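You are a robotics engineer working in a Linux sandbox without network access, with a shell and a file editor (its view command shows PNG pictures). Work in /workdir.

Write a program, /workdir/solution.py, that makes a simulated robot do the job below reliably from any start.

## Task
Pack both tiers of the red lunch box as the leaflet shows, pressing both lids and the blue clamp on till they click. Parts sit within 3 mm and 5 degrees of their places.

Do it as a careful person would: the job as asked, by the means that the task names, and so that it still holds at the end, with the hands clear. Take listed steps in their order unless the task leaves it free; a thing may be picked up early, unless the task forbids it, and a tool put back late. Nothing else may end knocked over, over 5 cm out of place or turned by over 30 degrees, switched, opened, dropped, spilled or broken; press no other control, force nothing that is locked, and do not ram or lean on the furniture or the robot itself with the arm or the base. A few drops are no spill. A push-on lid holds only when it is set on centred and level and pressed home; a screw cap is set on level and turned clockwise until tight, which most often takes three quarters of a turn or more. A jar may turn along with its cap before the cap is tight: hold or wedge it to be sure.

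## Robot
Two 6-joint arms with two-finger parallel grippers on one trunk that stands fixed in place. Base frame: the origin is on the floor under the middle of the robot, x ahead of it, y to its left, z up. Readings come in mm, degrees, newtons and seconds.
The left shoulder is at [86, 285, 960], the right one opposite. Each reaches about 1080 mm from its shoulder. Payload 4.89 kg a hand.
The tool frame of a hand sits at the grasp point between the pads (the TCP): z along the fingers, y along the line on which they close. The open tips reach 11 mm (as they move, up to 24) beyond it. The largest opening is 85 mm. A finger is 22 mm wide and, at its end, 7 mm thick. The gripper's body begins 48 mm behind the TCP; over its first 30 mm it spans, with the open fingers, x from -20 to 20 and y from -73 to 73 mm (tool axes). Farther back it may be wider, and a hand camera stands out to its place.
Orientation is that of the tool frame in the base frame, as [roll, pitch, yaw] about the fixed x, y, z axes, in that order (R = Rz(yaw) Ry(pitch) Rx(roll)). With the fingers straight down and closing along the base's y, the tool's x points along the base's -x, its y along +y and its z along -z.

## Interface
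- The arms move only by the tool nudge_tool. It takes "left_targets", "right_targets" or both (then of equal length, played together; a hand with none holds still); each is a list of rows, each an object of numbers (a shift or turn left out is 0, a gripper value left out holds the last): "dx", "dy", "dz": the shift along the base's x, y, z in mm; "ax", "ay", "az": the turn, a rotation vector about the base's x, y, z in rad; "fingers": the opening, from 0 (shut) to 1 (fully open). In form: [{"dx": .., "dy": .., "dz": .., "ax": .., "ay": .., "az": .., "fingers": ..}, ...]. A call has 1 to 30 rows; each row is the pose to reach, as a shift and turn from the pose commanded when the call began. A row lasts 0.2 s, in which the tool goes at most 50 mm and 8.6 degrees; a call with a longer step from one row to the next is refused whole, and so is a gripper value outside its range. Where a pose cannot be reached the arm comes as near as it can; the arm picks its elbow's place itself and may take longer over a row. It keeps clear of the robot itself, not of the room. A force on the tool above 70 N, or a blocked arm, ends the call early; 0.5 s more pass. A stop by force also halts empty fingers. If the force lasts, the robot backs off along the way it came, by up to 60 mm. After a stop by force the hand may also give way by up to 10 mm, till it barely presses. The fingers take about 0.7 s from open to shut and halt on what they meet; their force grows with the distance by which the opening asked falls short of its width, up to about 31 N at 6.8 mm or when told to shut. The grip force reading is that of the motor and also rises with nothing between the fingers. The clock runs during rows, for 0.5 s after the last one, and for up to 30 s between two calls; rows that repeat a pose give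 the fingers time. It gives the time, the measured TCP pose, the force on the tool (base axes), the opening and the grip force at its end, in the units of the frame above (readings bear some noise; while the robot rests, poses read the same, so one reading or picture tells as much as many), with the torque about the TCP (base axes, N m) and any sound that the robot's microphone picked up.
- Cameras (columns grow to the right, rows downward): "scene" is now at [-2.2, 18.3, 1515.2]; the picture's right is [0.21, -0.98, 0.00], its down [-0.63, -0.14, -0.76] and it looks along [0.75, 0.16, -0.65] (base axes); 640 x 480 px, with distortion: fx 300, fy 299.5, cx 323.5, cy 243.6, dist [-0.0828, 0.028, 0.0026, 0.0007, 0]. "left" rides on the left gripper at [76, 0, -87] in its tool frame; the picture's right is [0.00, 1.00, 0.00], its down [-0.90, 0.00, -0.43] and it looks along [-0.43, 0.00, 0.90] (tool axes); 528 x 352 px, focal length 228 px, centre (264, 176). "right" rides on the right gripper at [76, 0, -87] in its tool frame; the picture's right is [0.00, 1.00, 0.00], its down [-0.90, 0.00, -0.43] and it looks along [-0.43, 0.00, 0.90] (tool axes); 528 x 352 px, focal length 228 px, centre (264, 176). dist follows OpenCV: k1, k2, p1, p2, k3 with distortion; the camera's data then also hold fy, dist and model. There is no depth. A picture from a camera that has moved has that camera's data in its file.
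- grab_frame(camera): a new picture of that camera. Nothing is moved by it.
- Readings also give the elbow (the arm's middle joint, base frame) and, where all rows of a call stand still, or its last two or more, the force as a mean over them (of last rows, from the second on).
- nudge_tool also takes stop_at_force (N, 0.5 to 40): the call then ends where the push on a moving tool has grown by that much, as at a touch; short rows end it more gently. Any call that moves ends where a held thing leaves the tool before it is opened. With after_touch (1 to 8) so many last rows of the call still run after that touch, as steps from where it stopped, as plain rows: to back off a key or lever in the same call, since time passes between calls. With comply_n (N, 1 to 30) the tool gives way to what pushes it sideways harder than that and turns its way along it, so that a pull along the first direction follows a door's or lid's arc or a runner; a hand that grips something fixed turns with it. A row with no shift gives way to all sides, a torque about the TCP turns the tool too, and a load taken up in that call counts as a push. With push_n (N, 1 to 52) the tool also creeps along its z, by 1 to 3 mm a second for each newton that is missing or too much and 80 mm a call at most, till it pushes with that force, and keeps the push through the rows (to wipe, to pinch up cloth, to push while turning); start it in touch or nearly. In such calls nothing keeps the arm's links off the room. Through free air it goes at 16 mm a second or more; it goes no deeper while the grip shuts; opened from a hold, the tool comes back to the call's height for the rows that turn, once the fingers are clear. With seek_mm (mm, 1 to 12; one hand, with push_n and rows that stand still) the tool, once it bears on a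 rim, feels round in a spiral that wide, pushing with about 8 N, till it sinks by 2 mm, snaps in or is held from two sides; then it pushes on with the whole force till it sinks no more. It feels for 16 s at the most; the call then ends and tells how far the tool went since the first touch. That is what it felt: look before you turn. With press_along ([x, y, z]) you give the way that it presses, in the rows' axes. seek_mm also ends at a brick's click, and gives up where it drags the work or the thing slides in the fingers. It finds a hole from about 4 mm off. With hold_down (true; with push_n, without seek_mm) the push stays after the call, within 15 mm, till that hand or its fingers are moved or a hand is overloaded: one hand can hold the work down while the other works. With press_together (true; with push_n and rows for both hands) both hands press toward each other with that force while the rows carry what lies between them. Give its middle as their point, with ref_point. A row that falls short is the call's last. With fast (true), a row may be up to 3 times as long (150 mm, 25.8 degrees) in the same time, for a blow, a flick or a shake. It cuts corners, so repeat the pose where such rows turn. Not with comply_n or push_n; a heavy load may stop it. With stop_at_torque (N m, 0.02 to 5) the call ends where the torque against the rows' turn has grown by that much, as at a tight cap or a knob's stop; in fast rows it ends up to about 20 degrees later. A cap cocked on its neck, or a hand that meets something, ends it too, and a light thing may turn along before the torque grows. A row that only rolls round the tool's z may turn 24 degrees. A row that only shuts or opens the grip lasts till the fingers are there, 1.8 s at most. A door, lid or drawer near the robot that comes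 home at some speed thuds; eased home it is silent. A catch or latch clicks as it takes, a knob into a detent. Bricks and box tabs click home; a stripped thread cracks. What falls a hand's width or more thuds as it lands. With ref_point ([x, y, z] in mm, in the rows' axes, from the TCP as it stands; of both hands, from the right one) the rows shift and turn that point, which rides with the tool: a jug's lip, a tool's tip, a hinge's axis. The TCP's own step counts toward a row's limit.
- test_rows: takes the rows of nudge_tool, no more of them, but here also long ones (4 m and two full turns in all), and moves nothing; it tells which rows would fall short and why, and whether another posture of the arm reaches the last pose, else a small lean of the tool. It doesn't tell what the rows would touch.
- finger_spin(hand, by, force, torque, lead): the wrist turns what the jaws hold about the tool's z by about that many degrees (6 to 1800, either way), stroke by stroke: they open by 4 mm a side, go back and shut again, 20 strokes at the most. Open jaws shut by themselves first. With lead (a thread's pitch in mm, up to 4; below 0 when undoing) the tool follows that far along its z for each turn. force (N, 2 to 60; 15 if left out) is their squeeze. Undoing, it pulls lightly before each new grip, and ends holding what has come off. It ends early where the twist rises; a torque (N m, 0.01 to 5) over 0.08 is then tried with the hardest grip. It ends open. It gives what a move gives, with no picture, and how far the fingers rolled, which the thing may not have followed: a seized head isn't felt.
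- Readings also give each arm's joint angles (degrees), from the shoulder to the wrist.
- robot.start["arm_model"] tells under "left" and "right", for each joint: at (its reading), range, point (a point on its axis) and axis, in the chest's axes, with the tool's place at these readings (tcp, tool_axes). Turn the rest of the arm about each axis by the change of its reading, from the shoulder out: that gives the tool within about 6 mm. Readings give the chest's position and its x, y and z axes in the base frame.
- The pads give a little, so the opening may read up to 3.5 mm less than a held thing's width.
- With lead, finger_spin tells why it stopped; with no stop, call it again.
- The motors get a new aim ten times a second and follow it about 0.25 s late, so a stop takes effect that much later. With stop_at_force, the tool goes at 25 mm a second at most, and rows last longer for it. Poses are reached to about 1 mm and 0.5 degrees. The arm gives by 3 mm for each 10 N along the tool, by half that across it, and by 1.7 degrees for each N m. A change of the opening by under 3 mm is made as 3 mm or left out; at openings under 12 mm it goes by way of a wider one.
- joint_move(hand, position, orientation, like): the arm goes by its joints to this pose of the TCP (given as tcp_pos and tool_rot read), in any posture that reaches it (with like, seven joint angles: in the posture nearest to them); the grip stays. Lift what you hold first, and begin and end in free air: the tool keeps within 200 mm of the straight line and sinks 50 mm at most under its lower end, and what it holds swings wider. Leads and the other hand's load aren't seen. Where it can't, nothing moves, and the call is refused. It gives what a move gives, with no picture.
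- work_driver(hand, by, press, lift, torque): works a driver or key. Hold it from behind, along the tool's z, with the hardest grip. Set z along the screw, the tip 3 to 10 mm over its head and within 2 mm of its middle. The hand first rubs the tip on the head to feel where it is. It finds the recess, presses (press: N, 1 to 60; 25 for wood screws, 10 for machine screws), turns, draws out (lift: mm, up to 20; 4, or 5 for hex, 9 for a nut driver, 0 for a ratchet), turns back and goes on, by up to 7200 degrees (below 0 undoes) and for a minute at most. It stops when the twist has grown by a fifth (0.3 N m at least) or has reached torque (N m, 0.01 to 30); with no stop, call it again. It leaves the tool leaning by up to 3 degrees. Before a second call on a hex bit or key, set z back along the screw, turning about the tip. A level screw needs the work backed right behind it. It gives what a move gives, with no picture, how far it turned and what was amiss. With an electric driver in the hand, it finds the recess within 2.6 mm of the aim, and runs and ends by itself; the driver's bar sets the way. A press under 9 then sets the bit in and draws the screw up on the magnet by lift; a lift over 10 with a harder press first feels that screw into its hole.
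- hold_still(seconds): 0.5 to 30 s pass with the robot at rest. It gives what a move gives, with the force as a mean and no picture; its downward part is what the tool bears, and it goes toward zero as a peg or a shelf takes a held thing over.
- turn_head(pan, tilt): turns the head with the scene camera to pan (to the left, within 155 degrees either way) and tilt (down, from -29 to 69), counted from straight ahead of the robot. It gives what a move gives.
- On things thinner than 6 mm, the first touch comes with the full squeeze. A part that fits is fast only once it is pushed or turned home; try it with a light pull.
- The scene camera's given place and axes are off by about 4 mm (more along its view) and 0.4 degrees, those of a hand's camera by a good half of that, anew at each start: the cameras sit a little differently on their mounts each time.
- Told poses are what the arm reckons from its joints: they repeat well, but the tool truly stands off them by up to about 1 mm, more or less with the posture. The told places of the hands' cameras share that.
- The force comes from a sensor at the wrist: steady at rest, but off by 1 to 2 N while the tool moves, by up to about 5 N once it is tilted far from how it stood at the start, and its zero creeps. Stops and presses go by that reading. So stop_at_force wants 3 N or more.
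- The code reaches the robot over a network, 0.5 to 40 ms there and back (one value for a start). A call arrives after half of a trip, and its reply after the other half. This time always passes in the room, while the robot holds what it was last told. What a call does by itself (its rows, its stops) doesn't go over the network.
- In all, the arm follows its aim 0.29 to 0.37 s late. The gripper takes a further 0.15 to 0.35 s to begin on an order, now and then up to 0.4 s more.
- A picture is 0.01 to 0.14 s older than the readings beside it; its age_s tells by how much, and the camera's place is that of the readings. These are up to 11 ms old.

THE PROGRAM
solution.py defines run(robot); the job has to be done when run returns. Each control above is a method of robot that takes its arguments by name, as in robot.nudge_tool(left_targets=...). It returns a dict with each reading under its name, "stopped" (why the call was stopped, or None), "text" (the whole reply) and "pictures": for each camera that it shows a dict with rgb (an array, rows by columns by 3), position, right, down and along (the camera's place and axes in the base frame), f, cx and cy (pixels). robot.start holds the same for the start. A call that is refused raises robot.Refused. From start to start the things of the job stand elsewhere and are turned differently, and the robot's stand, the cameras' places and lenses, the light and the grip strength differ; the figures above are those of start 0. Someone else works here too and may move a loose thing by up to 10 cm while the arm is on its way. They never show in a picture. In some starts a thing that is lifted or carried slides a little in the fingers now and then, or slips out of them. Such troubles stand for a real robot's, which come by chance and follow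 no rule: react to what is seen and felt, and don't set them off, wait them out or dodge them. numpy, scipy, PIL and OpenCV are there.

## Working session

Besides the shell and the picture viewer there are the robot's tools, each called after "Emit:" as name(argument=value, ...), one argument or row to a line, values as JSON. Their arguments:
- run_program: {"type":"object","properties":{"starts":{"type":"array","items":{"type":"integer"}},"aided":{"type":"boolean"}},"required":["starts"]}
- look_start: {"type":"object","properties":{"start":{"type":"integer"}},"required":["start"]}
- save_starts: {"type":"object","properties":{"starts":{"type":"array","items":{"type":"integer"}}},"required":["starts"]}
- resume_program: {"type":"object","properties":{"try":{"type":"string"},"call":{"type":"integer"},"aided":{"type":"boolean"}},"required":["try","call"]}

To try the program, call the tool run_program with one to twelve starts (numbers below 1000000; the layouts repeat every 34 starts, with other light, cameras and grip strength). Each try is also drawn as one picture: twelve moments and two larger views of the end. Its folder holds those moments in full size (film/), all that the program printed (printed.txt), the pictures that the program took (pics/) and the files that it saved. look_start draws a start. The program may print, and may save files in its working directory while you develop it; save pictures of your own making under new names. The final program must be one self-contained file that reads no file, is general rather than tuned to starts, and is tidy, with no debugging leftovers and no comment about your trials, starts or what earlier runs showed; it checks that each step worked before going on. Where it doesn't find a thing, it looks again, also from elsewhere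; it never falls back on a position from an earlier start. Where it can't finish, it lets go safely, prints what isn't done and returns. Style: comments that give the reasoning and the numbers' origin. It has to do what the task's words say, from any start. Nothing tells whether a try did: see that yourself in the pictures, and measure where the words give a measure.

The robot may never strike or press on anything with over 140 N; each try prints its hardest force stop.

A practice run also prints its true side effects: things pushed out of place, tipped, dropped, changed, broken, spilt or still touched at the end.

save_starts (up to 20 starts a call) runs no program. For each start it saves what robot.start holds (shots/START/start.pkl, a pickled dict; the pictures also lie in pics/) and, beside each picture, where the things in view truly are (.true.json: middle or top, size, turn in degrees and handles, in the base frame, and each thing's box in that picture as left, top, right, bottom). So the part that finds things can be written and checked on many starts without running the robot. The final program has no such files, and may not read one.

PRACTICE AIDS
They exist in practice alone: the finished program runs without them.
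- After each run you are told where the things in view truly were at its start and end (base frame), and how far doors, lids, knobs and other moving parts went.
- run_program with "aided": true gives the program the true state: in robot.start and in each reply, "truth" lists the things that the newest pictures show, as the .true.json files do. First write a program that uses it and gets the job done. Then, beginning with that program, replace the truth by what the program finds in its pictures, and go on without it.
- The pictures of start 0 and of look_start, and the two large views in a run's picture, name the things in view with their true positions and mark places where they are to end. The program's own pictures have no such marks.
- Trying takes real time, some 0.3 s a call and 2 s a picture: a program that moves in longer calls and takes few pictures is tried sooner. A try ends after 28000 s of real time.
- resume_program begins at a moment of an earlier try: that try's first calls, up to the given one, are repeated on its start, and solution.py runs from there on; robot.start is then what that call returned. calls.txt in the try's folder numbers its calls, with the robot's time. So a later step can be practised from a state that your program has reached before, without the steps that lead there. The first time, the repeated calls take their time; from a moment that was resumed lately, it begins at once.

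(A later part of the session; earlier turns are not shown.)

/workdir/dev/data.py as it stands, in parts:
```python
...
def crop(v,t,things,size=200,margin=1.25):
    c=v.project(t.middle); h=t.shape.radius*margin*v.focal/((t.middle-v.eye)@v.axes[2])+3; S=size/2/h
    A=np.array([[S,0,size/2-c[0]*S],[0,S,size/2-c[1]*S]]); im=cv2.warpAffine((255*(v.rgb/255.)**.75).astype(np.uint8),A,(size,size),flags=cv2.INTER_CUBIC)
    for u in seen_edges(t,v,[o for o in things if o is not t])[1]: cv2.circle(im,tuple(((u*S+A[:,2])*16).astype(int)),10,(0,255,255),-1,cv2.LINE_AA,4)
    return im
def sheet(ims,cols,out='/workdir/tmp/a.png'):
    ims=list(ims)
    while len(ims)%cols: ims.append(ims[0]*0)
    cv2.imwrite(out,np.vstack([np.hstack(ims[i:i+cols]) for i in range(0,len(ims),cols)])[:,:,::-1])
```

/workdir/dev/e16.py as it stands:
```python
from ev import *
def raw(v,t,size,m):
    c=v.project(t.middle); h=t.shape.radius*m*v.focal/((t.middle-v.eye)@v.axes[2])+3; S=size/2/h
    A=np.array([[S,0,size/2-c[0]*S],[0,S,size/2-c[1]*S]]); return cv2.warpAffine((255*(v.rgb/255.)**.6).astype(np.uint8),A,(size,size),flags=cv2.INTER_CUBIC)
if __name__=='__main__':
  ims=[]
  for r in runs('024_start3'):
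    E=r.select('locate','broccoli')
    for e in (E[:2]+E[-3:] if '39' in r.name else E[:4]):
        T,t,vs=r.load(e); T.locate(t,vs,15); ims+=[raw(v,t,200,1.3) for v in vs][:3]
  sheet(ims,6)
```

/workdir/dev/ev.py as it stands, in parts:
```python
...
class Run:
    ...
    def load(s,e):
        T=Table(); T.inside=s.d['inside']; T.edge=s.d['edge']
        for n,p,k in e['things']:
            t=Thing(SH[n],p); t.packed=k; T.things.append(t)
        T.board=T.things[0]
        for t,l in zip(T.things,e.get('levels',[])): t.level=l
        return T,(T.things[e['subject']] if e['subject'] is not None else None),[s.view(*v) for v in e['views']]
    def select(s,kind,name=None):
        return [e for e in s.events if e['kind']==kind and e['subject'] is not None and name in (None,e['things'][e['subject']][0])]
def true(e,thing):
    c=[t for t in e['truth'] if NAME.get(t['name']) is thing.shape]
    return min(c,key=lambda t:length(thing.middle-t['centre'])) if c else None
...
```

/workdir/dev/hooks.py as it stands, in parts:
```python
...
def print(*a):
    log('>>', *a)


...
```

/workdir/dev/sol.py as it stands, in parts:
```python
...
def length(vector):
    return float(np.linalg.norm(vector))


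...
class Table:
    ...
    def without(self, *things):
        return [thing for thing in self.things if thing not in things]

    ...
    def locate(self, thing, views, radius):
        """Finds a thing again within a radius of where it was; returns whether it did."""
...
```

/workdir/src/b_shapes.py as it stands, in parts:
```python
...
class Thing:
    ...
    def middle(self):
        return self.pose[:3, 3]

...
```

View /workdir/runs/026_start75/film.png

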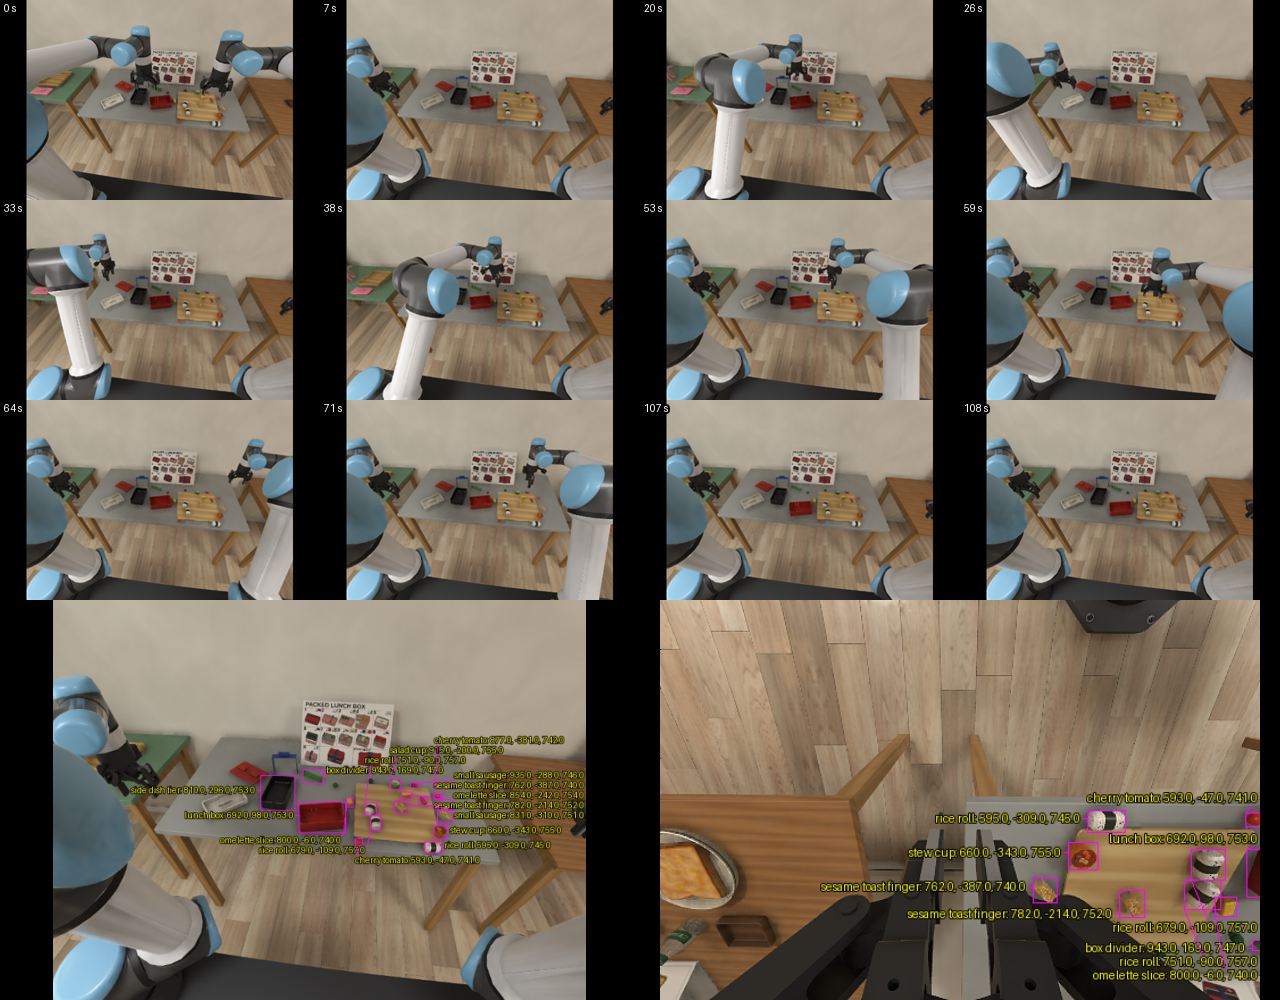

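```bash
cd /workdir/dev; for s in 69 72 73 74 84; do python lg.py 026_start$s | sed 's/ !left//g' | awk 'NR>2' | tr '\n' ';' | sed 's/  */ /g'; echo; echo; done
```

```text
61 divid l> c0 w3. P+ ok (0.1,-0.2,t0);109 rice r> c6 w52 L20>20 ok (0.9,-0.5,t0);146 rice l> c2 w52 ok (-0.3,-0.1,t0);181 rice l> c1 w52 ok (0.7,-0.6,t0);220 toast r> c2 w52 ok (1.4,0.,t0);258 toast r~ c4 w23 close w22.8 False 25.3/0.0 21.1/0.0 21.1/0.1 21.1/0.1 21.1/0.1 20.3/0. >>the fingers missed the toast finger.;305 toast r~ c4 w23 close w22.8 False 25.6/0.0 21.6/0.1 21.6/0.0 20.8/0.1 20.8/0.1 20.8/0. >>the fingers missed the toast finger.;350 toast r~ c6 w23 close w22.8 True 20.0/0.3 22.1/0.1 22.1/0.1 20.8/0.1 20.8/0.0 20.0/0.7;404 toast r> c5 w52 OFF toas[ 3.4 -0.3 0. ]t0.7 (1.6,-0.1,t0);435 toast l> c14 w52 >>the toast finger has shifted too far in the hand.;471 toast l> c5 w52 OFF toas[-2.9 -0.7 0. ]t0.4 (-2.4,-0.4,t0);500 toast l> c13 w52 OFF toas[-3.3 0.4 0. ]t0.2 (1.6,-0.1,t0);529 toast l> c13 w52 stop 39.1 above; F [0.2 0.4 0.1] T [ 29.7 -41.8 -16.5] >>the toast finger met something on its way down.;565 toast r> c10 w52 OFF toas[-4.2 -0.6 0. ]t0.4 (-2.4,-0.4,t0);596 toast r> c18 w52 ok (1.6,-0.1,t0);632 white l> c0 w6 P+;668 upper l> c0 w3 P+ ok;702 salad l> c0 w45 ok (0.1,1.,t0);733 stew l> c0 w45 OFF stew[-1.7 1.6 0. ]t0.0 (-1.2,1.,t0);761 stew l> c0 w45 ok (-0.1,0.,t0);791 omele l~ c4 w40 L20>20;822 omele l> c2 w40 ok (0.1,0.7,t0);854 omele l> c8 w40 ok (0.3,0.6,t0);888 sausa l> c8 w44 L10>10 ok (0.6,0.8,t0);920 sausa r> c3 w44 ok (-0.1,-0.9,t0);957 brocc l> c7 w24 ok;997 brocc r~ c6 w24 L32>30 T62>0 >>the broccoli does not sit in the hand as it should.;1030 brocc l> c7 w24 ok;1066 tomat l> c7 w24 ok (0.,0.1,t0);1101 tomat r> c6 w24 ok (-0.2,-0.2,t77);1135 red l l> c0 w26 P+;1171 clamp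 l> c6 w8 L20>20 P+ >>The lunch box is packed and closed.;END 2318.4 pics 210 real 944 cpu 134;

60 divid l> c0 w3 P+ ok (0.,-0.,t0);96 rice r~ c7 w32 L1>20 T21>0;126 rice l> c2 w52 >>the left arm was stopped in row 1 (left hand): the held thing left the tool;157 rice l> c2 w52 ok (-1.,0.,t0);196 rice l~ c12 w52 L40>50 T90>0 close w52.0 False 54.5/0.2 48.4/0.1 48.4/0.1 48.4/0.1 48.4/0.1 47.6/0. >>the fingers missed the rice roll.;243 rice l> c1 w52 OFF rice[-3.2 0.7 0. ]t0.0 (-3.2,1.,t0);272 rice l> c2 w52 ok (-0.2,1.,t0);309 rice r~ c26 w52 L50>40 T180>90;340 rice l~ c11 w52 L40>50 T90>0 close w52.0 True 47.6/1.5 49.3/0.5 47.6/1.6 stop 3.4 above; F [2.1 0.6 0.6] T [ 64.8 -339.6 32.8];386 rice l> c1 w52 ok (-0.4,-0.,t0);423 toast r> c3 w52 L17>0 T17>0 ok (-0.7,1.,t0);461 toast l~ c12 w52 L50>40 T90>0;493 toast l> c3 w52 ok (-0.6,-0.,t0);528 white l> c0 w6 P+;563 upper l> c0 w3 >>the left arm was stopped in row 3 (left hand): the held thing left the tool;577 upper l> c0 w3.............. >>the upper tier does not go in.;770 upper l> c2 w3 P+ ok;804 salad l> c1 w45 L10>10 ok (0.2,0.,t0);838 stew r> c2 w45 L20>10 T30>0 ok (-0.2,-0.,t0);870 omele l> c2 w40 ok (-0.8,-1.4,t0);902 omele r> c7 w40 ok (0.4,-0.4,t0);935 sausa l> c6 w44 L10>10 ok (-0.5,-1.2,t0);967 sausa r> c3 w44 ok (-0.3,-0.8,t0);1000 brocc r> c9 w24 L10>10 ok;1036 brocc r~ c19 w24 L8>8 T62>62;1068 brocc l> c7 w24 ok;1105 tomat l> c7 w24 ok (0.9,-0.1,t0);1139 tomat r> c7 w24 ok (-0.4,0.1,t0);1171 red l l> c0 w26 P+;1204 clamp l> c4 w8 L10>10 P+ >>The lunch box is packed and closed.;END 2301.5 pics 201 real 954 cpu 121;

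61 divid l> c0 w3 P+ ok (-0.,0.5,t0);96 rice l> c2 w52 ok (1.,-0.1,t0);135 rice r~ c28 w52 L40>50 T180>90;166 rice r~ c26 w52 L50>40 T180>90;198 rice l~ c11 w52 L40>50 T90>0;231 rice l> c1 w52 ok (-0.2,-0.5,t0);269 rice l> c2 w52 ok (0.6,-0.9,t0);309 toast l> c10 w52 L10>10 OFF toas[2. 0.5 0. ]t0.6 (2.3,0.8,t0);338 toast l> c3 w52 ok (1.3,-0.2,t0);375 toast r~ c5 w52;404 toast l> c3 w52 ok (0.4,0.2,t0);442 white l> c0 w6 P+;478 upper l> c0 w3 P+ ok;513 salad l> c2 w45 L13>20 T33>0 ok (-0.8,-1.,t0);545 stew r> c1 w45 L10>10 ok (-1.2,-0.,t0);580 omele l> c3 w40 L10>10 ok (0.4,-0.4,t0);613 omele l> c7 w40 L10>10 ok (-0.2,0.6,t0);648 sausa r~ c0 w44;676 sausa l> c4 w44 ok (-0.8,0.8,t0);711 sausa l> c3 w44 ok (-0.4,-0.8,t0);747 brocc l> c7 w24 ok;784 brocc r> c7 w24 ok;819 tomat l> c8 w24 ok (0.8,0.,t0);851 tomat l> c7 w24 close w23.8 True 22.3/0.4 22.8/0.3 22.3/1.0 ok (-0.6,-0.1,t0);888 red l l> c8 w52 L10>10 P+;923 clamp l> c3 w8 P+ >>The lunch box is packed and closed.;END 1806.0 pics 183 real 757 cpu 96;

61 divid l> c0 w3.. P+ ok (0.1,0.7,t0);118 rice l> c2 w52 L10>10 ok (-0.2,-1.8,t0);159 rice r> c1 w52 ok (-1.3,-0.3,t0);200 rice l> c3 w52 L23>10 T29>0 ok (0.7,-0.4,t0);238 toast l> c2 w52 ok (1.5,0.5,t0);276 toast r~ c11 w52 L50>40 T90>0;306 toast l> c4 w52 OFF toas[-2.8 -0. 0. ]t0.3 (1.7,0.4,t0);336 toast l> c10 w52 OFF toas[-3. 1.6 -0. ]t1.2 (-3.2,-0.2,t90);365 toast l> c10 w52 stop 3.8 above; F [ 0. 0.2 -0. ] T [-8.7 1.1 11.1] OFF toas[-3.5 -0.3 0. ]t0.2 (-1.2,0.,t90);394 toast l~ c5 w52;423 toast l~ c11 w52 L50>40 T90>0;453 toast l> c4 w52 stop 25.5 above; F [ 0.1 0.2 -1.8] T [81.9 11.8 18.6] >>the toast finger met something on its way down.;490 toast l> c4 w52 OFF toas[-3.5 0.9 0. ]t0.0 (0.6,1.2,t0);518 toast l~ c5 w52;547 toast l> c4 w52 ok (-0.2,0.1,t0);579 white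 l> c0 w6 P+;615 upper l> c0 w3 P+ ok;650 salad l> c0 w45 ok (-1.2,0.8,t0);683 stew r> c0 w45 ok (-2.,0.9,t0);715 omele l> c2 w40 ok (0.4,-1.2,t0);748 omele r> c17 w40 L10>10 ok (-0.3,-0.4,t0) >>The sausage is not where it was; looking for it.;792 sausa r> c8 w44 L10>10 ok (0.2,0.8,t108);824 sausa r> c3 w44 ok (0.7,0.1,t0);859 brocc r> c9 w24 ok;899 brocc r> c7 w24 ok;933 tomat r~ c3 w24 L20>20;960 tomat l> c6 w24 ok (0.7,0.1,t0);995 tomat r> c6 w24 ok (-1.2,0.5,t0);1027 red l l> c0 w26 P+;1059 clamp l> c3 w8 P+ >>The lunch box is packed and closed.;END 2119.2 pics 208 real 913 cpu 149;

61 divid l> c0 w3 P+ ok (0.,0.,t0);98 rice r> c3 w52 ok (1.,0.,t0);136 rice r> c3 w52 L16>10 T25>0 ok (-0.2,0.,t0);173 rice l~ c15 w52 L30>60 T90>0;207 rice l> c1 w52 ok (0.6,-1.,t0);242 toast l> c2 w52 ok (0.3,0.,t0);279 toast r> c5 w52 L10>10 ok (-1.6,0.,t0);314 white l> c0 w6 P+;349 upper l> c0 w3 P+ ok;386 salad r~ c8 w45 L20>50 T32>0;412 salad l> c0 w45 ok (1.2,0.,t0);445 stew l> c1 w45 L10>10 ok (-0.2,-1.,t0);476 omele l~ c17 w40 T90>90;504 omele l> c14 w40 L50>40 T90>0 ok (1.,0.6,t0);538 omele l> c8 w40 L14>10 T21>0 ok (1.,-0.4,t0);572 sausa r> c5 w44 L10>10 ok (1.,-0.2,t0);604 sausa r> c3 w44 OFF saus[-3. -4.6 -5.8]t36.1 (1.,0.2,t0) >>the sausage cannot be gripped. OFF saus[-5.1 -5.4 -7.7]t49.4 (1.,0.2,t0) >>the sausage cannot be gripped. ok (1.,0.2,t0);648 brocc r~ c6 w24 L32>30 T62>0;677 brocc l> c6 w24 ok;716 brocc l> c8 w24 L10>10 ok;754 tomat l> c7 w24 ok (0.2,0.,t0);787 tomat r> c9 w24 ok (0.8,2.,t0);819 red l l> c0 w26 P+;853 clamp l> c2 w8 P+ >>The lunch box is packed and closed.;END 1712.8 pics 176 real 760 cpu 124;
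```

```bash
cd /workdir/dev; python lg.py 026_start68 140 275 | grep -v "follow\|let go"; python lg.py 026_start72 186 270 | grep -v "follow\|let go"
```

```text
== 026_start68
[145] locate salad cup r120 True at [958.2 170.7 743.5] s0.69 moved 82.6 err [-0.8 -0.3 0.5] yaw 0.0 tilt 0/0 
[145] locate rice roll r15 True at [946.1 110. 750.7] s0.42 moved 3.3 err [-4.9 -5. 5.7] yaw 28.1 tilt 53/0 [2.4 1.3 1.3 1. ]
[150] locate salad cup r15 True at [958.3 170.4 743.5] s0.75 moved 0.3 err [-0.7 -0.6 0.5] yaw 0.0 tilt 0/0 
[150] MOVE salad cup left -> [816. -16. 755.5] c1.3 g0.0 w45 lean 10>10 tilt 0>0
[160] close w45.0 True 44.5/17.9 44.5/17.7
[167] in hand s0.70 shift [0.1 0. 0.3] turn [0.2 0.5 0.4] opening 44.5 err [-0.1 0.2 -0.4] yaw 0.0 tilt 0/1
[179] locate rice roll r15 True at [946.4 110.1 751.1] s0.41 moved 0.6 err [-4.6 -4.9 6.1] yaw 27.1 tilt 49/0 [2.2 1.3 1.3 0.8]
[179] MOVE rice roll left -> [916. 240. 745.4] c12.4 g4.8 w32 lean 39>30 tilt 49>0
[185] stop 11.0 above; F [-2.4 -2.5 0.3] T [-298.1 286.1 -13.4]
[186] >> Trying again: the fingers met something beside the rice roll.
[194] locate rice roll r15 True at [946.4 106.5 746.9] s0.42 moved 5.2 err [-4.6 1.5 1.9] yaw 10.9 tilt 64/2 [1.3 1.3 1.9 1.2]
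[194] MOVE rice roll right -> [620. 156. 746.2] c26.2 g1.6 w52 lean 49>20 tilt 64>90
[203] ! None stopped in row 7 (right hand): the held thing left the tool; the commanded pose is now the measured one
[208] close w52.0 True 49.7/1.6 49.7/1.4
[216] in hand s0.32 shift [-4.4 -0. 12. ] turn [-13.6 -1.4 -3.8] opening 49.7 err [ 3.8 0.1 -9.8] yaw 7.9 tilt 91/31
[229] locate rice roll r15 True at [617.8 158.4 745.4] s0.58 moved 3.1 err [ 0.8 0.4 -0.6] yaw -0.6 tilt 0/22 [1.4 0.9 1.3 0.8]
[229] MOVE rice roll left -> place c1.0 g0.0 w52 lean 0>0 tilt 0>0
[237] ! None stopped in row 6 (left hand): the held thing left the tool; the commanded pose is now the measured one
[242] close w52.0 True 49.1/1.4 49.1/1.0
[249] in hand s0.74 shift [0. 0. 0.5] turn [ 0.7 -0.2 0.5] opening 49.1 err [ 0.6 -0.5 -0.9] yaw -0.8 tilt 1/22
[261] locate rice roll r15 True at [784.5 230.1 749.4] s0.68 moved 0.4 err [ 0.5 0.1 -0.6] yaw -0.8 tilt 0/22 [2.3 2.2 1.3 3.6]
[261] check rice roll ok [-0.4 -0.2 0. ] turn 0.8 TRUE [ 0.7 0.5 -0. ] tilt 22
[270] locate rice roll r15 True at [ 884.6 -261.4 745.4] s0.77 moved 0.2 err [-0.4 -0.4 0.4] yaw 0.3 tilt 180/180 [1.3 0.7 0.6 0.7]
[270] MOVE rice roll right -> [748. 12. 758.2] c27.4 g0.8 w52 lean 50>40 tilt 180>90
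== 026_start72
[188] locate rice roll r15 True at [755.8 142.5 749.4] s0.59 moved 1.4 err [-0.2 0.5 0.4] yaw 0.2 tilt 0/0 [2.5 1.4 1.3 1.3]
[188] check rice roll ok [-1.1 -0. -0. ] turn 1.0 TRUE [-1. 0. -0.] tilt 0
[196] locate toast finger r120 True at [ 600.9 -148.7 741.4] s0.66 moved 17.1 err [-0.1 0.3 0.4] yaw 0.6 tilt 90/90 [3.4 0.4 0.5 1.3]
[196] locate rice roll r15 True at [591.6 -27.2 746.2] s0.34 moved 1.9 err [1.6 6.8 1.2] yaw 78.0 tilt 90/0 [2.6 1.3 1.9 0.6]
[196] MOVE rice roll left -> [640. 196. 745.4] c11.7 g0.8 w52 lean 40>50 tilt 90>0
[233] close w52.0 False 54.5/0.2 48.4/0.1 48.4/0.1 48.4/0.1 48.4/0.1 47.6/0.0
[235] >> Trying again: the fingers missed the rice roll.
[243] locate omelette slice r120 True at [641.8 31.2 742.1] s0.81 moved 53.0 err [-0.2 1.2 0.1] yaw 0.5 tilt 0/0 
[243] locate rice roll r15 True at [589.7 -33.9 745.4] s0.78 moved 6.7 err [-0.3 0.1 0.4] yaw 0.7 tilt 0/0 [2.9 0.7 1.3 1.2]
[243] MOVE rice roll left -> place c0.9 g0.0 w52 lean 0>0 tilt 0>0
[254] close w52.0 True 48.7/0.9 48.7/1.1
[261] in hand s0.61 shift [-0. -0. 0.] turn [-0.1 -0.1 -0.5] opening 48.7 err [-0. -0.9 0.7] yaw 0.6 tilt 0/0
```

```bash
cd /workdir/dev; python lg.py 026_start69 215 632 | grep -v "let go\|close\|snap"; python lg.py 026_start74 232 420 | grep -v "let go\|close\|snap"
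```

```text
== 026_start69
[220] locate toast finger r15 True at [ 718.6 -362.8 739.7] s0.65 moved 0.1 err [-0.4 0.2 -0.3] yaw -0.1 tilt 0/0 [1.5 0.9 1.3 0.7]
[220] MOVE toast finger right -> place c1.9 g1.0 w52 lean 0>0 tilt 0>0
[238] in hand s0.87 shift [ 0. -0. 0.2] turn [-0.2 -0.6 -0.4] opening 51.5 err [-0.5 1. -1. ] yaw 0.3 tilt 1/1
[238] follow lunch box s0.71 moved [-0.6 0.2 -0. ] -0.10 err [-0.7 -0.1 -0.1] yaw 0.2 tilt 0/0
[250] follow lunch box s0.67 moved [ 0.5 -0.2 -0. ] 0.11 err [-0.2 -0.2 -0.1] yaw 0.3 tilt 0/0
[250] locate toast finger r15 True at [773.1 101.1 743.7] s0.72 moved 1.0 err [ 0.1 0.1 -0.3] yaw 0.1 tilt 0/0 [2.7 1.3 1.3 0.7]
[250] check toast finger ok [1. 0. 0.] turn 0.2 TRUE [ 1.4 0. -0. ] tilt 0
[258] locate toast finger r15 True at [ 640. -353.8 739.7] s0.66 moved 2.0 err [-0. 0.2 -0.3] yaw -0.2 tilt 0/0 [2.1 0.9 1.3 0.5]
[258] MOVE toast finger right -> [692. -56. 751.7] c4.0 g4.0 w23 lean 0>0 tilt 0>0
[265] ! None stopped in row 8 (right hand): the held thing left the tool; the commanded pose is now the measured one
[297] >> Trying again: the fingers missed the toast finger.
[305] locate toast finger r15 True at [ 640.6 -355.4 739.7] s0.50 moved 1.7 err [ 0.6 -1.4 -0.3] yaw 0.7 tilt 0/0 [1.4 0.5 1.3 0.7]
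[305] MOVE toast finger right -> [692. -56. 751.7] c4.0 g4.0 w23 lean 0>0 tilt 0>0
[343] >> Trying again: the fingers missed the toast finger.
[350] locate toast finger r15 True at [ 641.3 -357. 739.7] s0.54 moved 2.1 err [ 0.3 -1. -0.3] yaw -0.2 tilt 0/0 [1.9 0.7 1.3 0.5]
[350] MOVE toast finger right -> [ 732. -424. 739.7] c6.2 g4.0 w23 lean 0>0 tilt 0>0
[392] in hand s0.54 shift [ 0. -0. -0.8] turn [0.9 0.4 3.1] opening 20.0 err [-0.5 0.6 0.2] yaw -3.1 tilt 1/0
[404] locate toast finger r15 True at [ 732.6 -422.6 739.7] s0.53 moved 2.0 err [ 0.6 1.4 -0.3] yaw -0.0 tilt 0/0 [1.8 0.7 1.3 0.7]
[404] MOVE toast finger right -> place c5.0 g1.1 w52 lean 0>0 tilt 0>0
[423] in hand s0.69 shift [-0. -0. 0.] turn [-0.2 1.1 -0.2] opening 51.5 err [-0.8 2.7 -0.8] yaw -0.3 tilt 1/1
[423] follow lunch box s0.64 moved [-0.7 0.6 -0. ] -0.19 err [-0.8 0.3 -0.1] yaw 0.1 tilt 0/0
[435] follow lunch box s0.67 moved [ 0.2 0.1 -0. ] 0.17 err [-0.6 0.4 -0.1] yaw 0.3 tilt 0/0
[435] locate toast finger r15 True at [770.5 72.6 743.7] s0.62 moved 3.6 err [-0.5 -1.4 -0.3] yaw -0.4 tilt 0/0 [1.9 0.9 1.3 1.3]
[435] check toast finger OFF [ 3.4 -0.3 0. ] turn 0.7 TRUE [ 1.6 -0.1 -0. ] tilt 0
[435] MOVE toast finger left -> place c13.6 g1.0 w52 lean 0>0 tilt 0>0
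[455] in hand s0.61 shift [-0. 0. 2.3] turn [0.3 6.7 0. ] opening 51.5 err [ 0.2 0.7 -2.7] yaw 0.3 tilt 7/0
[455] follow lunch box s0.65 moved [ 0.5 -0.5 -0. ] -0.33 err [-0.1 -0.1 -0.1] yaw -0.0 tilt 0/0
[455] >> Trying again: the toast finger has shifted too far in the hand.
[471] locate toast finger r15 True at [644.3 93.2 739.7] s0.57 moved 2.4 err [ 0.3 -1.8 -0.3] yaw -0.1 tilt 0/0 [2.7 0.6 1.3 0.7]
[471] MOVE toast finger left -> place c5.2 g1.1 w52 lean 0>0 tilt 0>0
[488] in hand s0.71 shift [ 0. -0. 3.2] turn [-0.5 7.2 -0.2] opening 51.2 err [ 0.3 -2. -4.3] yaw -0.0 tilt 7/1
[488] follow lunch box s0.50 moved [ 0. 0.8 -0. ] 0.27 err [-0.1 0.7 -0.1] yaw 0.2 tilt 0/0
[500] follow lunch box s0.68 moved [-0.1 -0.8 -0. ] 0.10 err [-0.2 -0.1 -0.1] yaw 0.3 tilt 0/0
[500] locate toast finger r15 True at [770.9 78.4 743.7] s0.66 moved 3.2 err [-0.1 0.4 -0.3] yaw 0.9 tilt 0/0 [2.7 1.3 1.3 1.2]
[500] check toast finger OFF [-2.9 -0.7 0. ] turn 0.4 TRUE [-2.4 -0.4 -0. ] tilt 0
[500] MOVE toast finger left -> place c12.7 g1.1 w52 lean 0>0 tilt 0>0
[517] in hand s0.63 shift [-0. -0. 0.3] turn [-0.6 8.5 -0.1] opening 51.5 err [ 0.1 1.1 -0.4] yaw 0.4 tilt 9/1
[517] follow lunch box s0.50 moved [ 0. 0.1 -0. ] -0.05 err [-0.2 -0. -0.1] yaw 0.3 tilt 0/0
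[529] follow lunch box s0.67 moved [-0.2 -0.3 -0. ] 0.06 err [-0.4 -0.3 -0.1] yaw 0.4 tilt 0/0
[529] locate toast finger r15 True at [771.9 78.4 743.7] s0.60 moved 3.3 err [ 0.9 4.4 -0.3] yaw 0.2 tilt 0/0 [2.7 1.3 1.3 1.1]
[529] check toast finger OFF [-3.3 0.4 0. ] turn 0.2 TRUE [ 1.6 -0.1 -0. ] tilt 0
[529] MOVE toast finger left -> place c12.6 g1.1 w52 lean 0>0 tilt 0>0
[546] in hand s0.67 shift [-0. 0. 4.8] turn [ 0.3 -8. 0.2] opening 51.2 err [ 0.3 5.3 -5.1] yaw 0.3 tilt 8/0
[546] follow lunch box s0.50 moved [ 0.2 -0.3 -0. ] -0.15 err [-0.2 -0.6 -0.1] yaw 0.2 tilt 0/0
[548] stop 39.1 above; F [0.2 0.4 0.1] T [ 29.7 -41.8 -16.5]
[549] >> Trying again: the toast finger met something on its way down.
[565] locate toast finger r15 True at [643.9 92.8 739.7] s0.43 moved 3.9 err [-0.1 0.8 -0.3] yaw -2.5 tilt 0/0 [2.7 0.9 1.3 0.5]
[565] MOVE toast finger right -> place c9.6 g0.6 w52 lean 0>0 tilt 0>0
[584] in hand s0.71 shift [-0. -0. 3.5] turn [-0.5 8.8 -0.3] opening 51.5 err [-0.2 -1.6 -4.3] yaw 0.6 tilt 9/1
[584] follow lunch box s0.50 moved [-0.4 1.7 -0. ] 0.10 err [-0.6 1.1 -0.1] yaw 0.3 tilt 0/0
[596] follow lunch box s0.67 moved [-0.3 -0.9 -0. ] -0.03 err [-0.9 0.2 -0.1] yaw 0.3 tilt 0/0
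[596] locate toast finger r15 True at [770.4 80. 743.7] s0.75 moved 3.6 err [-0.6 2. -0.3] yaw -0.1 tilt 0/0 [1.9 1.3 1.3 1.2]
[596] check toast finger OFF [-4.2 -0.6 0. ] turn 0.4 TRUE [-2.4 -0.4 -0. ] tilt 0
[596] MOVE toast finger right -> place c18.5 g1.0 w52 lean 0>0 tilt 0>0
[613] in hand s0.76 shift [ 0. -0. 0.] turn [-0. -0.2 0.1] opening 51.2 err [-0.6 1.2 -0.2] yaw -0.6 tilt 0/1
[613] follow lunch box s0.63 moved [ 0.2 -0.1 -0. ] -0.11 err [-0.6 0.1 -0.1] yaw 0.2 tilt 0/0
[626] follow lunch box s0.63 moved [-0.1 -0. -0. ] 0.23 err [-0.7 0.1 -0.1] yaw 0.4 tilt 0/0
[626] locate toast finger r15 True at [770.3 73.5 743.7] s0.64 moved 2.4 err [-0.7 -0.5 -0.3] yaw 0.4 tilt 0/0 [2. 1.3 1.3 0.9]
[626] check toast finger ok [ 2.1 -0.5 0. ] turn 0.0 TRUE [ 1.6 -0.1 -0. ] tilt 0
[632] locate white lid r15 True at [698.6 566.6 740.5] s0.63 moved 0.2 (no truth) 
[632] MOVE white lid left -> place c0.0 g0.0 w6 lean 0>0 tilt 0>0
== 026_start74
[232] follow lunch box s0.75 moved [-0.2 0.5 -0. ] 0.11 err [-0.1 0.1 -0. ] yaw 0.6 tilt 0/0
[232] locate rice roll r15 True at [757.2 28.9 749.4] s0.73 moved 0.9 err [ 0.2 -0.1 0.4] yaw -0.2 tilt 0/0 [3.5 3.6 1.3 1.3]
[232] check rice roll ok [ 0.8 -0. 0. ] turn 0.8 TRUE [ 0.7 -0.4 -0. ] tilt 0
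[238] locate toast finger r15 True at [632.9 -41.2 739.7] s0.73 moved 0.7 err [-0.1 -0.2 -0.3] yaw 0.2 tilt 0/0 [3.8 1.2 1.3 0.9]
[238] MOVE toast finger left -> place c2.5 g1.0 w52 lean 0>0 tilt 0>0
[257] in hand s0.87 shift [-0. -0. -0.6] turn [-0. -0.3 -0. ] opening 51.6 err [ 0.6 1. -0.8] yaw -0.6 tilt 0/0
[257] follow lunch box s0.75 moved [ 0.2 -0.5 -0. ] -0.22 err [ 0.1 -0.4 -0.1] yaw 0.4 tilt 0/0
[268] follow lunch box s0.71 moved [-0.4 0.4 -0. ] 0.10 err [-0.3 0. -0.1] yaw 0.5 tilt 0/0
[268] locate toast finger r15 True at [753.6 -7.7 743.7] s0.67 moved 1.0 err [-0.4 0.3 -0.3] yaw 0.2 tilt 0/0 [3.8 1.3 1.3 1.3]
[268] check toast finger ok [1.2 0. 0. ] turn 0.3 TRUE [ 1.5 0.5 -0. ] tilt 0
[276] locate toast finger r15 True at [ 601.2 -408.2 741.4] s0.66 moved 0.3 err [ 0.2 -0.2 0.4] yaw -0.0 tilt 90/90 [4.8 0.5 0.4 1.3]
[276] MOVE toast finger right -> [632. -12. 739.7] c11.4 g1.1 w52 lean 50>40 tilt 90>0
[295] in hand s0.90 shift [ 0.6 -0. -0.7] turn [ 0.4 -0.5 -0.1] opening 51.6 err [ 0.3 0.5 -1.3] yaw 0.2 tilt 1/0
[306] locate toast finger r15 True at [632.6 -13. 739.7] s0.72 moved 0.9 err [ 0.6 0. -0.3] yaw -0.8 tilt 0/0 [4.1 0.8 1.3 0.8]
[306] MOVE toast finger left -> place c3.9 g1.1 w52 lean 0>0 tilt 0>0
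[325] in hand s0.90 shift [-0. -0. 0.7] turn [-0.9 -0.8 -0.4] opening 51.1 err [ 0.3 1.9 -2. ] yaw 0.7 tilt 1/0
[325] follow lunch box s0.71 moved [ 0.6 -0.4 -0. ] -0.23 err [ 0.3 -0.4 -0.1] yaw 0.3 tilt 0/0
[336] follow lunch box s0.78 moved [-0.3 0.3 -0. ] 0.20 err [ 0. -0.1 -0.1] yaw 0.5 tilt 0/0
[336] locate toast finger r15 True at [751.7 -30.6 743.7] s0.72 moved 2.9 err [ 0.7 4.4 -0.3] yaw 0.1 tilt 0/0 [4. 1.3 1.3 2.1]
[336] check toast finger OFF [-2.8 -0. 0. ] turn 0.3 TRUE [ 1.7 0.4 -0. ] tilt 0
[336] MOVE toast finger left -> place c9.8 g1.1 w52 lean 0>0 tilt 0>0
[354] in hand s0.60 shift [-0. -0. 9.2] turn [ 0.5 1.4 -0.6] opening 51.6 err [ 0.3 5.4 -9.7] yaw 0.2 tilt 2/0
[354] follow lunch box s0.69 moved [-0.1 -0.1 -0. ] 0.06 err [-0. -0.2 -0.1] yaw 0.5 tilt 0/0
[365] follow lunch box s0.74 moved [-0.5 -0.3 -0. ] -0.45 err [-0.5 0.5 -0.1] yaw 0.1 tilt 0/0
[365] locate toast finger r15 True at [752.3 -31. 743.7] s0.55 moved 3.8 err [ 1.3 0. -1.3] yaw 0.3 tilt 0/90 [0.7 1.3 1.3 2. ]
[365] check toast finger OFF [-3. 1.6 -0. ] turn 1.2 TRUE [-3.2 -0.2 -0. ] tilt 90
[365] MOVE toast finger left -> place c10.5 g1.1 w52 lean 0>0 tilt 0>0
[383] in hand s0.52 shift [-0. -0. -2.7] turn [-0.3 6.5 -0.2] opening 51.1 err [-0.3 0.2 1.7] yaw -81.8 tilt 7/90
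[383] follow lunch box s0.73 moved [ 0.3 -0.3 -0. ] -0.08 err [-0.3 0.1 -0.1] yaw 0.0 tilt 0/0
[385] stop 3.8 above; F [ 0. 0.2 -0. ] T [-8.7 1.1 11.1]
[394] follow lunch box s0.63 moved [-0.7 -0.5 -0. ] 0.18 err [ 0.1 0.7 -0.2] yaw 0.2 tilt 0/0
[394] locate toast finger r15 True at [750.1 -31.1 743.7] s0.56 moved 4.9 err [ 0.1 2.9 -1.3] yaw -1.0 tilt 0/90 [0.7 1.3 1.3 1.4]
[394] check toast finger OFF [-3.5 -0.3 0. ] turn 0.2 TRUE [-1.2 0. -0. ] tilt 90
[394] MOVE toast finger left -> [640. 304. 739.7] c4.8 g1.0 w52 lean 0>0 tilt 0>0
[411] in hand s0.51 shift [ 0. 0. -2.8] turn [-0. -4.8 -0.1] opening 51.6 err [-0. 3.1 1.9] yaw 23.0 tilt 5/90
```

```bash
cd /workdir/dev; python - <<'E'
import json,glob
f=sorted(glob.glob('/workdir/shots/*/pics/*scene*.true.json'))[0]
d=json.load(open(f)); d=d if isinstance(d,list) else d.get('things',d)
seen=set()
for t in d:
    if t['name'] not in seen: seen.add(t['name']); print({k:v for k,v in t.items() if k in('name','size')})
E
cat > e23.py <<'E'
from e16 import *
ims=[]
def show(run,name,call,m=1.5):
    r=Run(run); e=[e for e in r.select('locate',name) if e['call']==call][0]
    T,t,vs=r.load(e); T.locate(t,vs,15); tr=true(e,t); print(run,call,t.middle,tr['centre'],round(t.score,2),[ (o.shape.name,o.middle.round()) for o in T.without(t) if length(o.middle-t.middle)<70])
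    for v in vs[:3]: ims.append(raw(v,t,210,m)); ims.append(crop(v,t,T.things,210,m))
if __name__=='__main__':
    show('026_start68','rice roll',179); show('026_start72','rice roll',196); show('026_start68','rice roll',229); show('026_start69','toast finger',305); show('026_start69','toast finger',529); show('026_start74','toast finger',336)
    sheet(ims,6)
E
python e23.py
```

```text
{'name': 'lunch box', 'size': [172.0, 111.0, 46.0]}
{'name': 'box divider', 'size': [14.0, 97.0, 34.0]}
{'name': 'side dish tier', 'size': [172.0, 104.0, 46.0]}
{'name': 'rice roll', 'size': [32.0, 52.0, 30.0]}
{'name': 'sesame toast finger', 'size': [23.0, 52.0, 20.0]}
{'name': 'salad cup', 'size': [46.0, 46.0, 27.0]}
{'name': 'stew cup', 'size': [46.0, 46.0, 27.0]}
{'name': 'omelette slice', 'size': [40.0, 20.0, 24.0]}
{'name': 'small sausage', 'size': [44.0, 19.0, 18.0]}
{'name': 'cherry tomato', 'size': [24.0, 24.0, 22.0]}
026_start68 179 [946.42 110.14 751.13] [951.0, 115.0, 745.0] 0.41 []
026_start72 196 [591.59 -27.19 746.2 ] [590.0, -34.0, 745.0] 0.34 [('omelette slice', array([589.,  38., 742.]))]
026_start68 229 [617.76 158.4  745.41] [617.0, 158.0, 746.0] 0.58 []
026_start69 305 [ 640.64 -355.37  739.71] [640.0, -354.0, 740.0] 0.5 [('tomato', array([ 678., -353.,  741.]))]
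026_start69 529 [771.87  78.44 743.71] [771.0, 74.0, 744.0] 0.6 [('lunch box', array([776., 144., 753.])), ('divider', array([774., 118., 751.])), ('toast finger', array([773., 101., 744.])), ('rice roll', array([775., 138., 750.]))]
026_start74 336 [751.66 -30.62 743.7 ] [751.0, -35.0, 744.0] 0.72 [('lunch box', array([758.,  35., 753.])), ('divider', array([756.,  10., 751.])), ('toast finger', array([754.,  -8., 744.])), ('rice roll', array([758.,  30., 749.]))]
```

View /workdir/tmp/a.png

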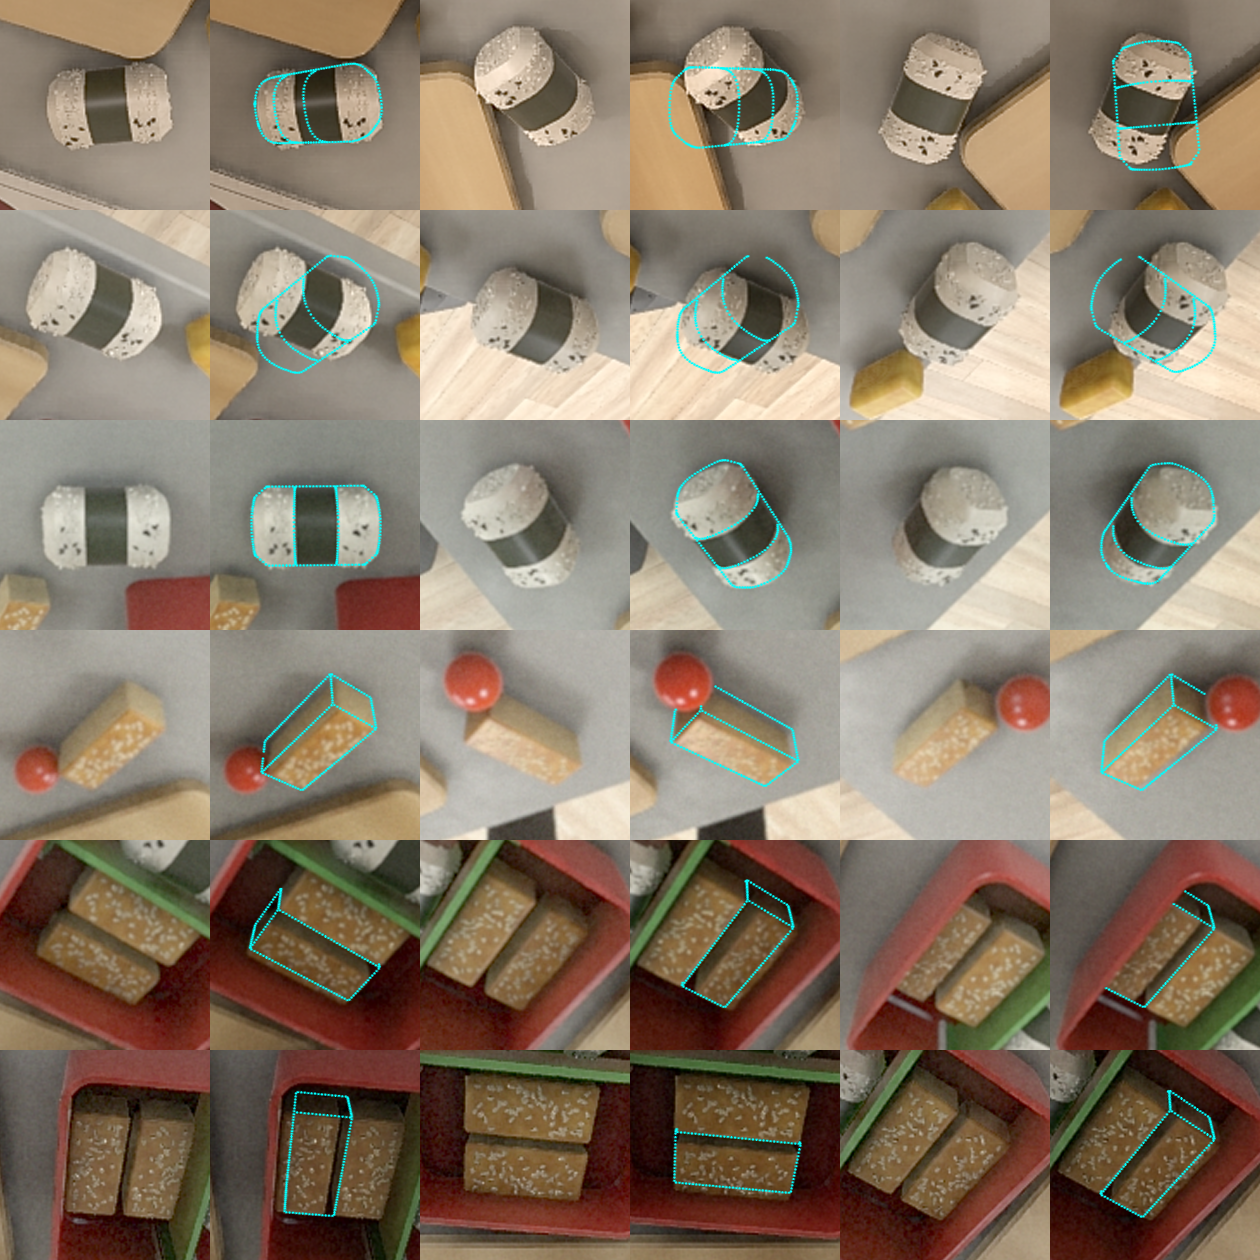

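```bash
cd /workdir/dev; python - <<'E'
import json,glob,collections,pickle
C=collections.defaultdict(collections.Counter)
for f in sorted(glob.glob('/workdir/shots/*/pics/*scene*.true.json')):
    d=json.load(open(f)); d=d if isinstance(d,list) else d.get('things',d)
    for t in d: C[t['name']][tuple(t['size'])]+=1
for k,v in C.items(): print(k,dict(v))
for s in (69,74,73):
    d=pickle.load(open(f'/workdir/runs/026_start{s}/events.pkl','rb')); last=None
    for e in d['events']:
        now=[(t['size'],t['centre']) for t in e['truth'] if 'toast' in t['name']]
        if len(now)==2 and [n[0] for n in now]!=last: print(s,e['call'],now); last=[n[0] for n in now]
E
grep -h "close w" ../runs/02[246]*/log.txt | sed 's/.*close //' | awk '{print $1, $2, $3}' | sort | awk '{a[$1]=a[$1]" "$3} END{for(k in a) print k, substr(a[k],1,420)}'
```

```text
lunch box {(172.0, 111.0, 46.0): 34}
box divider {(14.0, 97.0, 34.0): 34}
side dish tier {(172.0, 104.0, 46.0): 34}
rice roll {(32.0, 52.0, 30.0): 102}
sesame toast finger {(23.0, 52.0, 20.0): 68}
salad cup {(46.0, 46.0, 27.0): 34}
stew cup {(46.0, 46.0, 27.0): 34}
omelette slice {(40.0, 20.0, 24.0): 68}
small sausage {(44.0, 19.0, 18.0): 68}
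cherry tomato {(24.0, 24.0, 22.0): 68}
69 61 [([23.0, 52.0, 20.0], [640.0, -354.0, 740.0]), ([23.0, 52.0, 20.0], [719.0, -363.0, 740.0])]
74 61 [([23.0, 52.0, 20.0], [633.0, -41.0, 740.0]), ([23.0, 52.0, 20.0], [601.0, -408.0, 741.0])]
73 61 [([23.0, 52.0, 20.0], [633.0, 49.0, 745.0]), ([23.0, 52.0, 20.0], [725.0, -322.0, 740.0])]
w22.8  25.3/0.0 25.6/0.0 20.0/0.3
w52.0  54.5/0.2 47.3/1.8 47.4/2.1 47.6/1.4 47.6/1.5 47.7/1.5 47.7/1.5 47.7/1.6 47.7/1.8 48.0/1.3 48.0/1.4 48.0/1.6 48.0/1.9 48.1/1.2 48.4/1.4 48.5/1.4 48.6/0.6 48.7/0.8 48.7/0.9 48.7/1.4 48.8/0.7 48.8/0.8 48.8/1.0 48.9/1.2 49.0/1.1 49.0/1.1 49.0/1.3 49.1/0.9 49.1/1.4 49.2/0.2 49.2/0.8 49.2/0.9 49.2/0.9 49.2/0.9 49.2/1.0 49.2/1.0 49.2/1.0 49.2/1.1 49.2/1.2 49.2/1.2 49.2/1.2 49.2/1.3 49.2/1.3 49.2/1.3 49.2/1.4 49.2/1.4 49.2/
w45.0  44.4/17.4 44.4/18.6 44.4/18.7 44.5/17.4 44.5/17.9 44.5/17.9 44.5/17.9 44.5/18.1 44.7/16.5 44.8/17.2 44.8/17.3 44.8/17.5 44.8/17.9 44.8/17.9 44.8/18.0 44.8/18.3 44.8/18.3 44.9/17.3 44.9/17.6 44.9/18.0 44.9/18.4 45.1/17.4 45.1/17.5 45.1/17.6 45.1/18.6 45.2/16.3 45.2/17.7 45.2/17.9 45.2/18.0
w50.0  48.1/21.0 48.1/21.2 48.1/21.2 48.1/21.2 48.1/21.3 48.1/21.4 48.1/21.4 48.1/21.5 48.1/21.5 48.1/21.6 48.1/21.6 48.1/21.7 48.1/21.8 48.1/22.0 48.1/22.1 48.1/22.1 48.1/22.6
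w23.8  21.5/10.9 21.6/6.3 21.6/7.1 21.6/7.2 21.6/7.6 21.6/7.9 21.6/7.9 21.6/8.9 21.6/9.0 21.6/9.2 21.8/8.4 21.8/8.6 21.8/8.8 22.0/10.8 22.0/11.8 22.0/12.5 22.0/6.3 22.0/7.3 22.0/7.5 22.0/7.6 22.0/7.6 22.0/8.2 22.0/8.3 22.0/9.5 22.1/1.7 22.1/10.0 22.1/10.6 22.1/10.8 22.1/6.6 22.1/6.6 22.1/7.8 22.1/8.5 22.1/8.5 22.1/8.9 22.1/9.0 22.1/9.1 22.1/9.3 22.1/9.5 22.1/9.5 22.1/9.6 22.3/0.4 22.3/1.1 22.3/6.5 22.4/0.5 22.4/0.6 22.4/0.
w40.3  35.6/2.9 35.8/1.9 36.5/1.7 36.5/2.3 36.8/0.9 36.8/1.1 36.8/1.4 36.8/1.7 36.9/1.3 37.1/1.9 37.2/1.3 37.6/0.6 37.6/0.8 37.6/0.9 37.6/1.0 37.6/1.1 37.6/1.1 37.6/1.1 37.6/1.1 37.6/1.2 37.6/1.3 37.7/0.5 37.7/0.8 37.7/1.1 37.7/1.4 37.7/1.5 37.8/0.7 37.8/1.0 37.8/1.3 37.8/1.7 37.9/0.7 37.9/0.9 37.9/1.3 38.0/0.4 38.0/0.6 38.0/0.6 38.0/0.8 38.0/0.8 38.0/0.8 38.0/0.9 38.0/0.9 38.0/1.0 38.0/1.1 38.0/1.1 38.0/1.2 38.0/1.2 38.0/
w8.0  7.9/24.1 7.9/28.3 7.9/32.7 8.0/25.3 8.0/37.6 8.1/44.4
w3.0  2.7/18.6 2.8/21.2 2.8/21.3 2.8/21.4 2.9/18.5 2.9/19.3 2.9/24.8 2.9/27.7 2.9/28.9 2.9/29.4 2.9/33.4 2.9/38.8 2.9/38.9 2.9/39.6
w17.6  17.6/13.8
w6.0  6.0/21.7 6.0/22.8 6.0/24.6 6.0/24.7 6.0/24.7 6.0/27.1 6.0/31.7 6.1/22.2 6.1/32.6 6.1/32.9 6.1/36.6 6.1/42.6
w44.0  41.9/10.1 41.9/9.4 41.9/9.9 42.0/9.6 42.2/8.1 42.2/8.3 42.3/9.1 42.4/6.8 42.4/7.0 42.4/7.8 42.4/8.0 42.4/8.0 42.4/8.0 42.4/8.1 42.4/8.6 42.4/8.9 42.4/9.3 42.5/6.5 42.5/7.0 42.5/7.6 42.5/8.3 42.7/6.1
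w32.4  30.4/0.8 30.4/0.8
w26.0  25.9/24.0 25.9/32.9 25.9/38.0 26.0/23.0 26.0/26.0 26.1/44.7
w2.9  2.7/18.0 2.8/20.4 2.8/20.8 2.8/20.9 2.8/36.7 2.8/37.1 2.9/18.0 2.9/19.2 2.9/23.7 2.9/27.8 2.9/28.7 2.9/28.8 2.9/32.3 2.9/38.3
```

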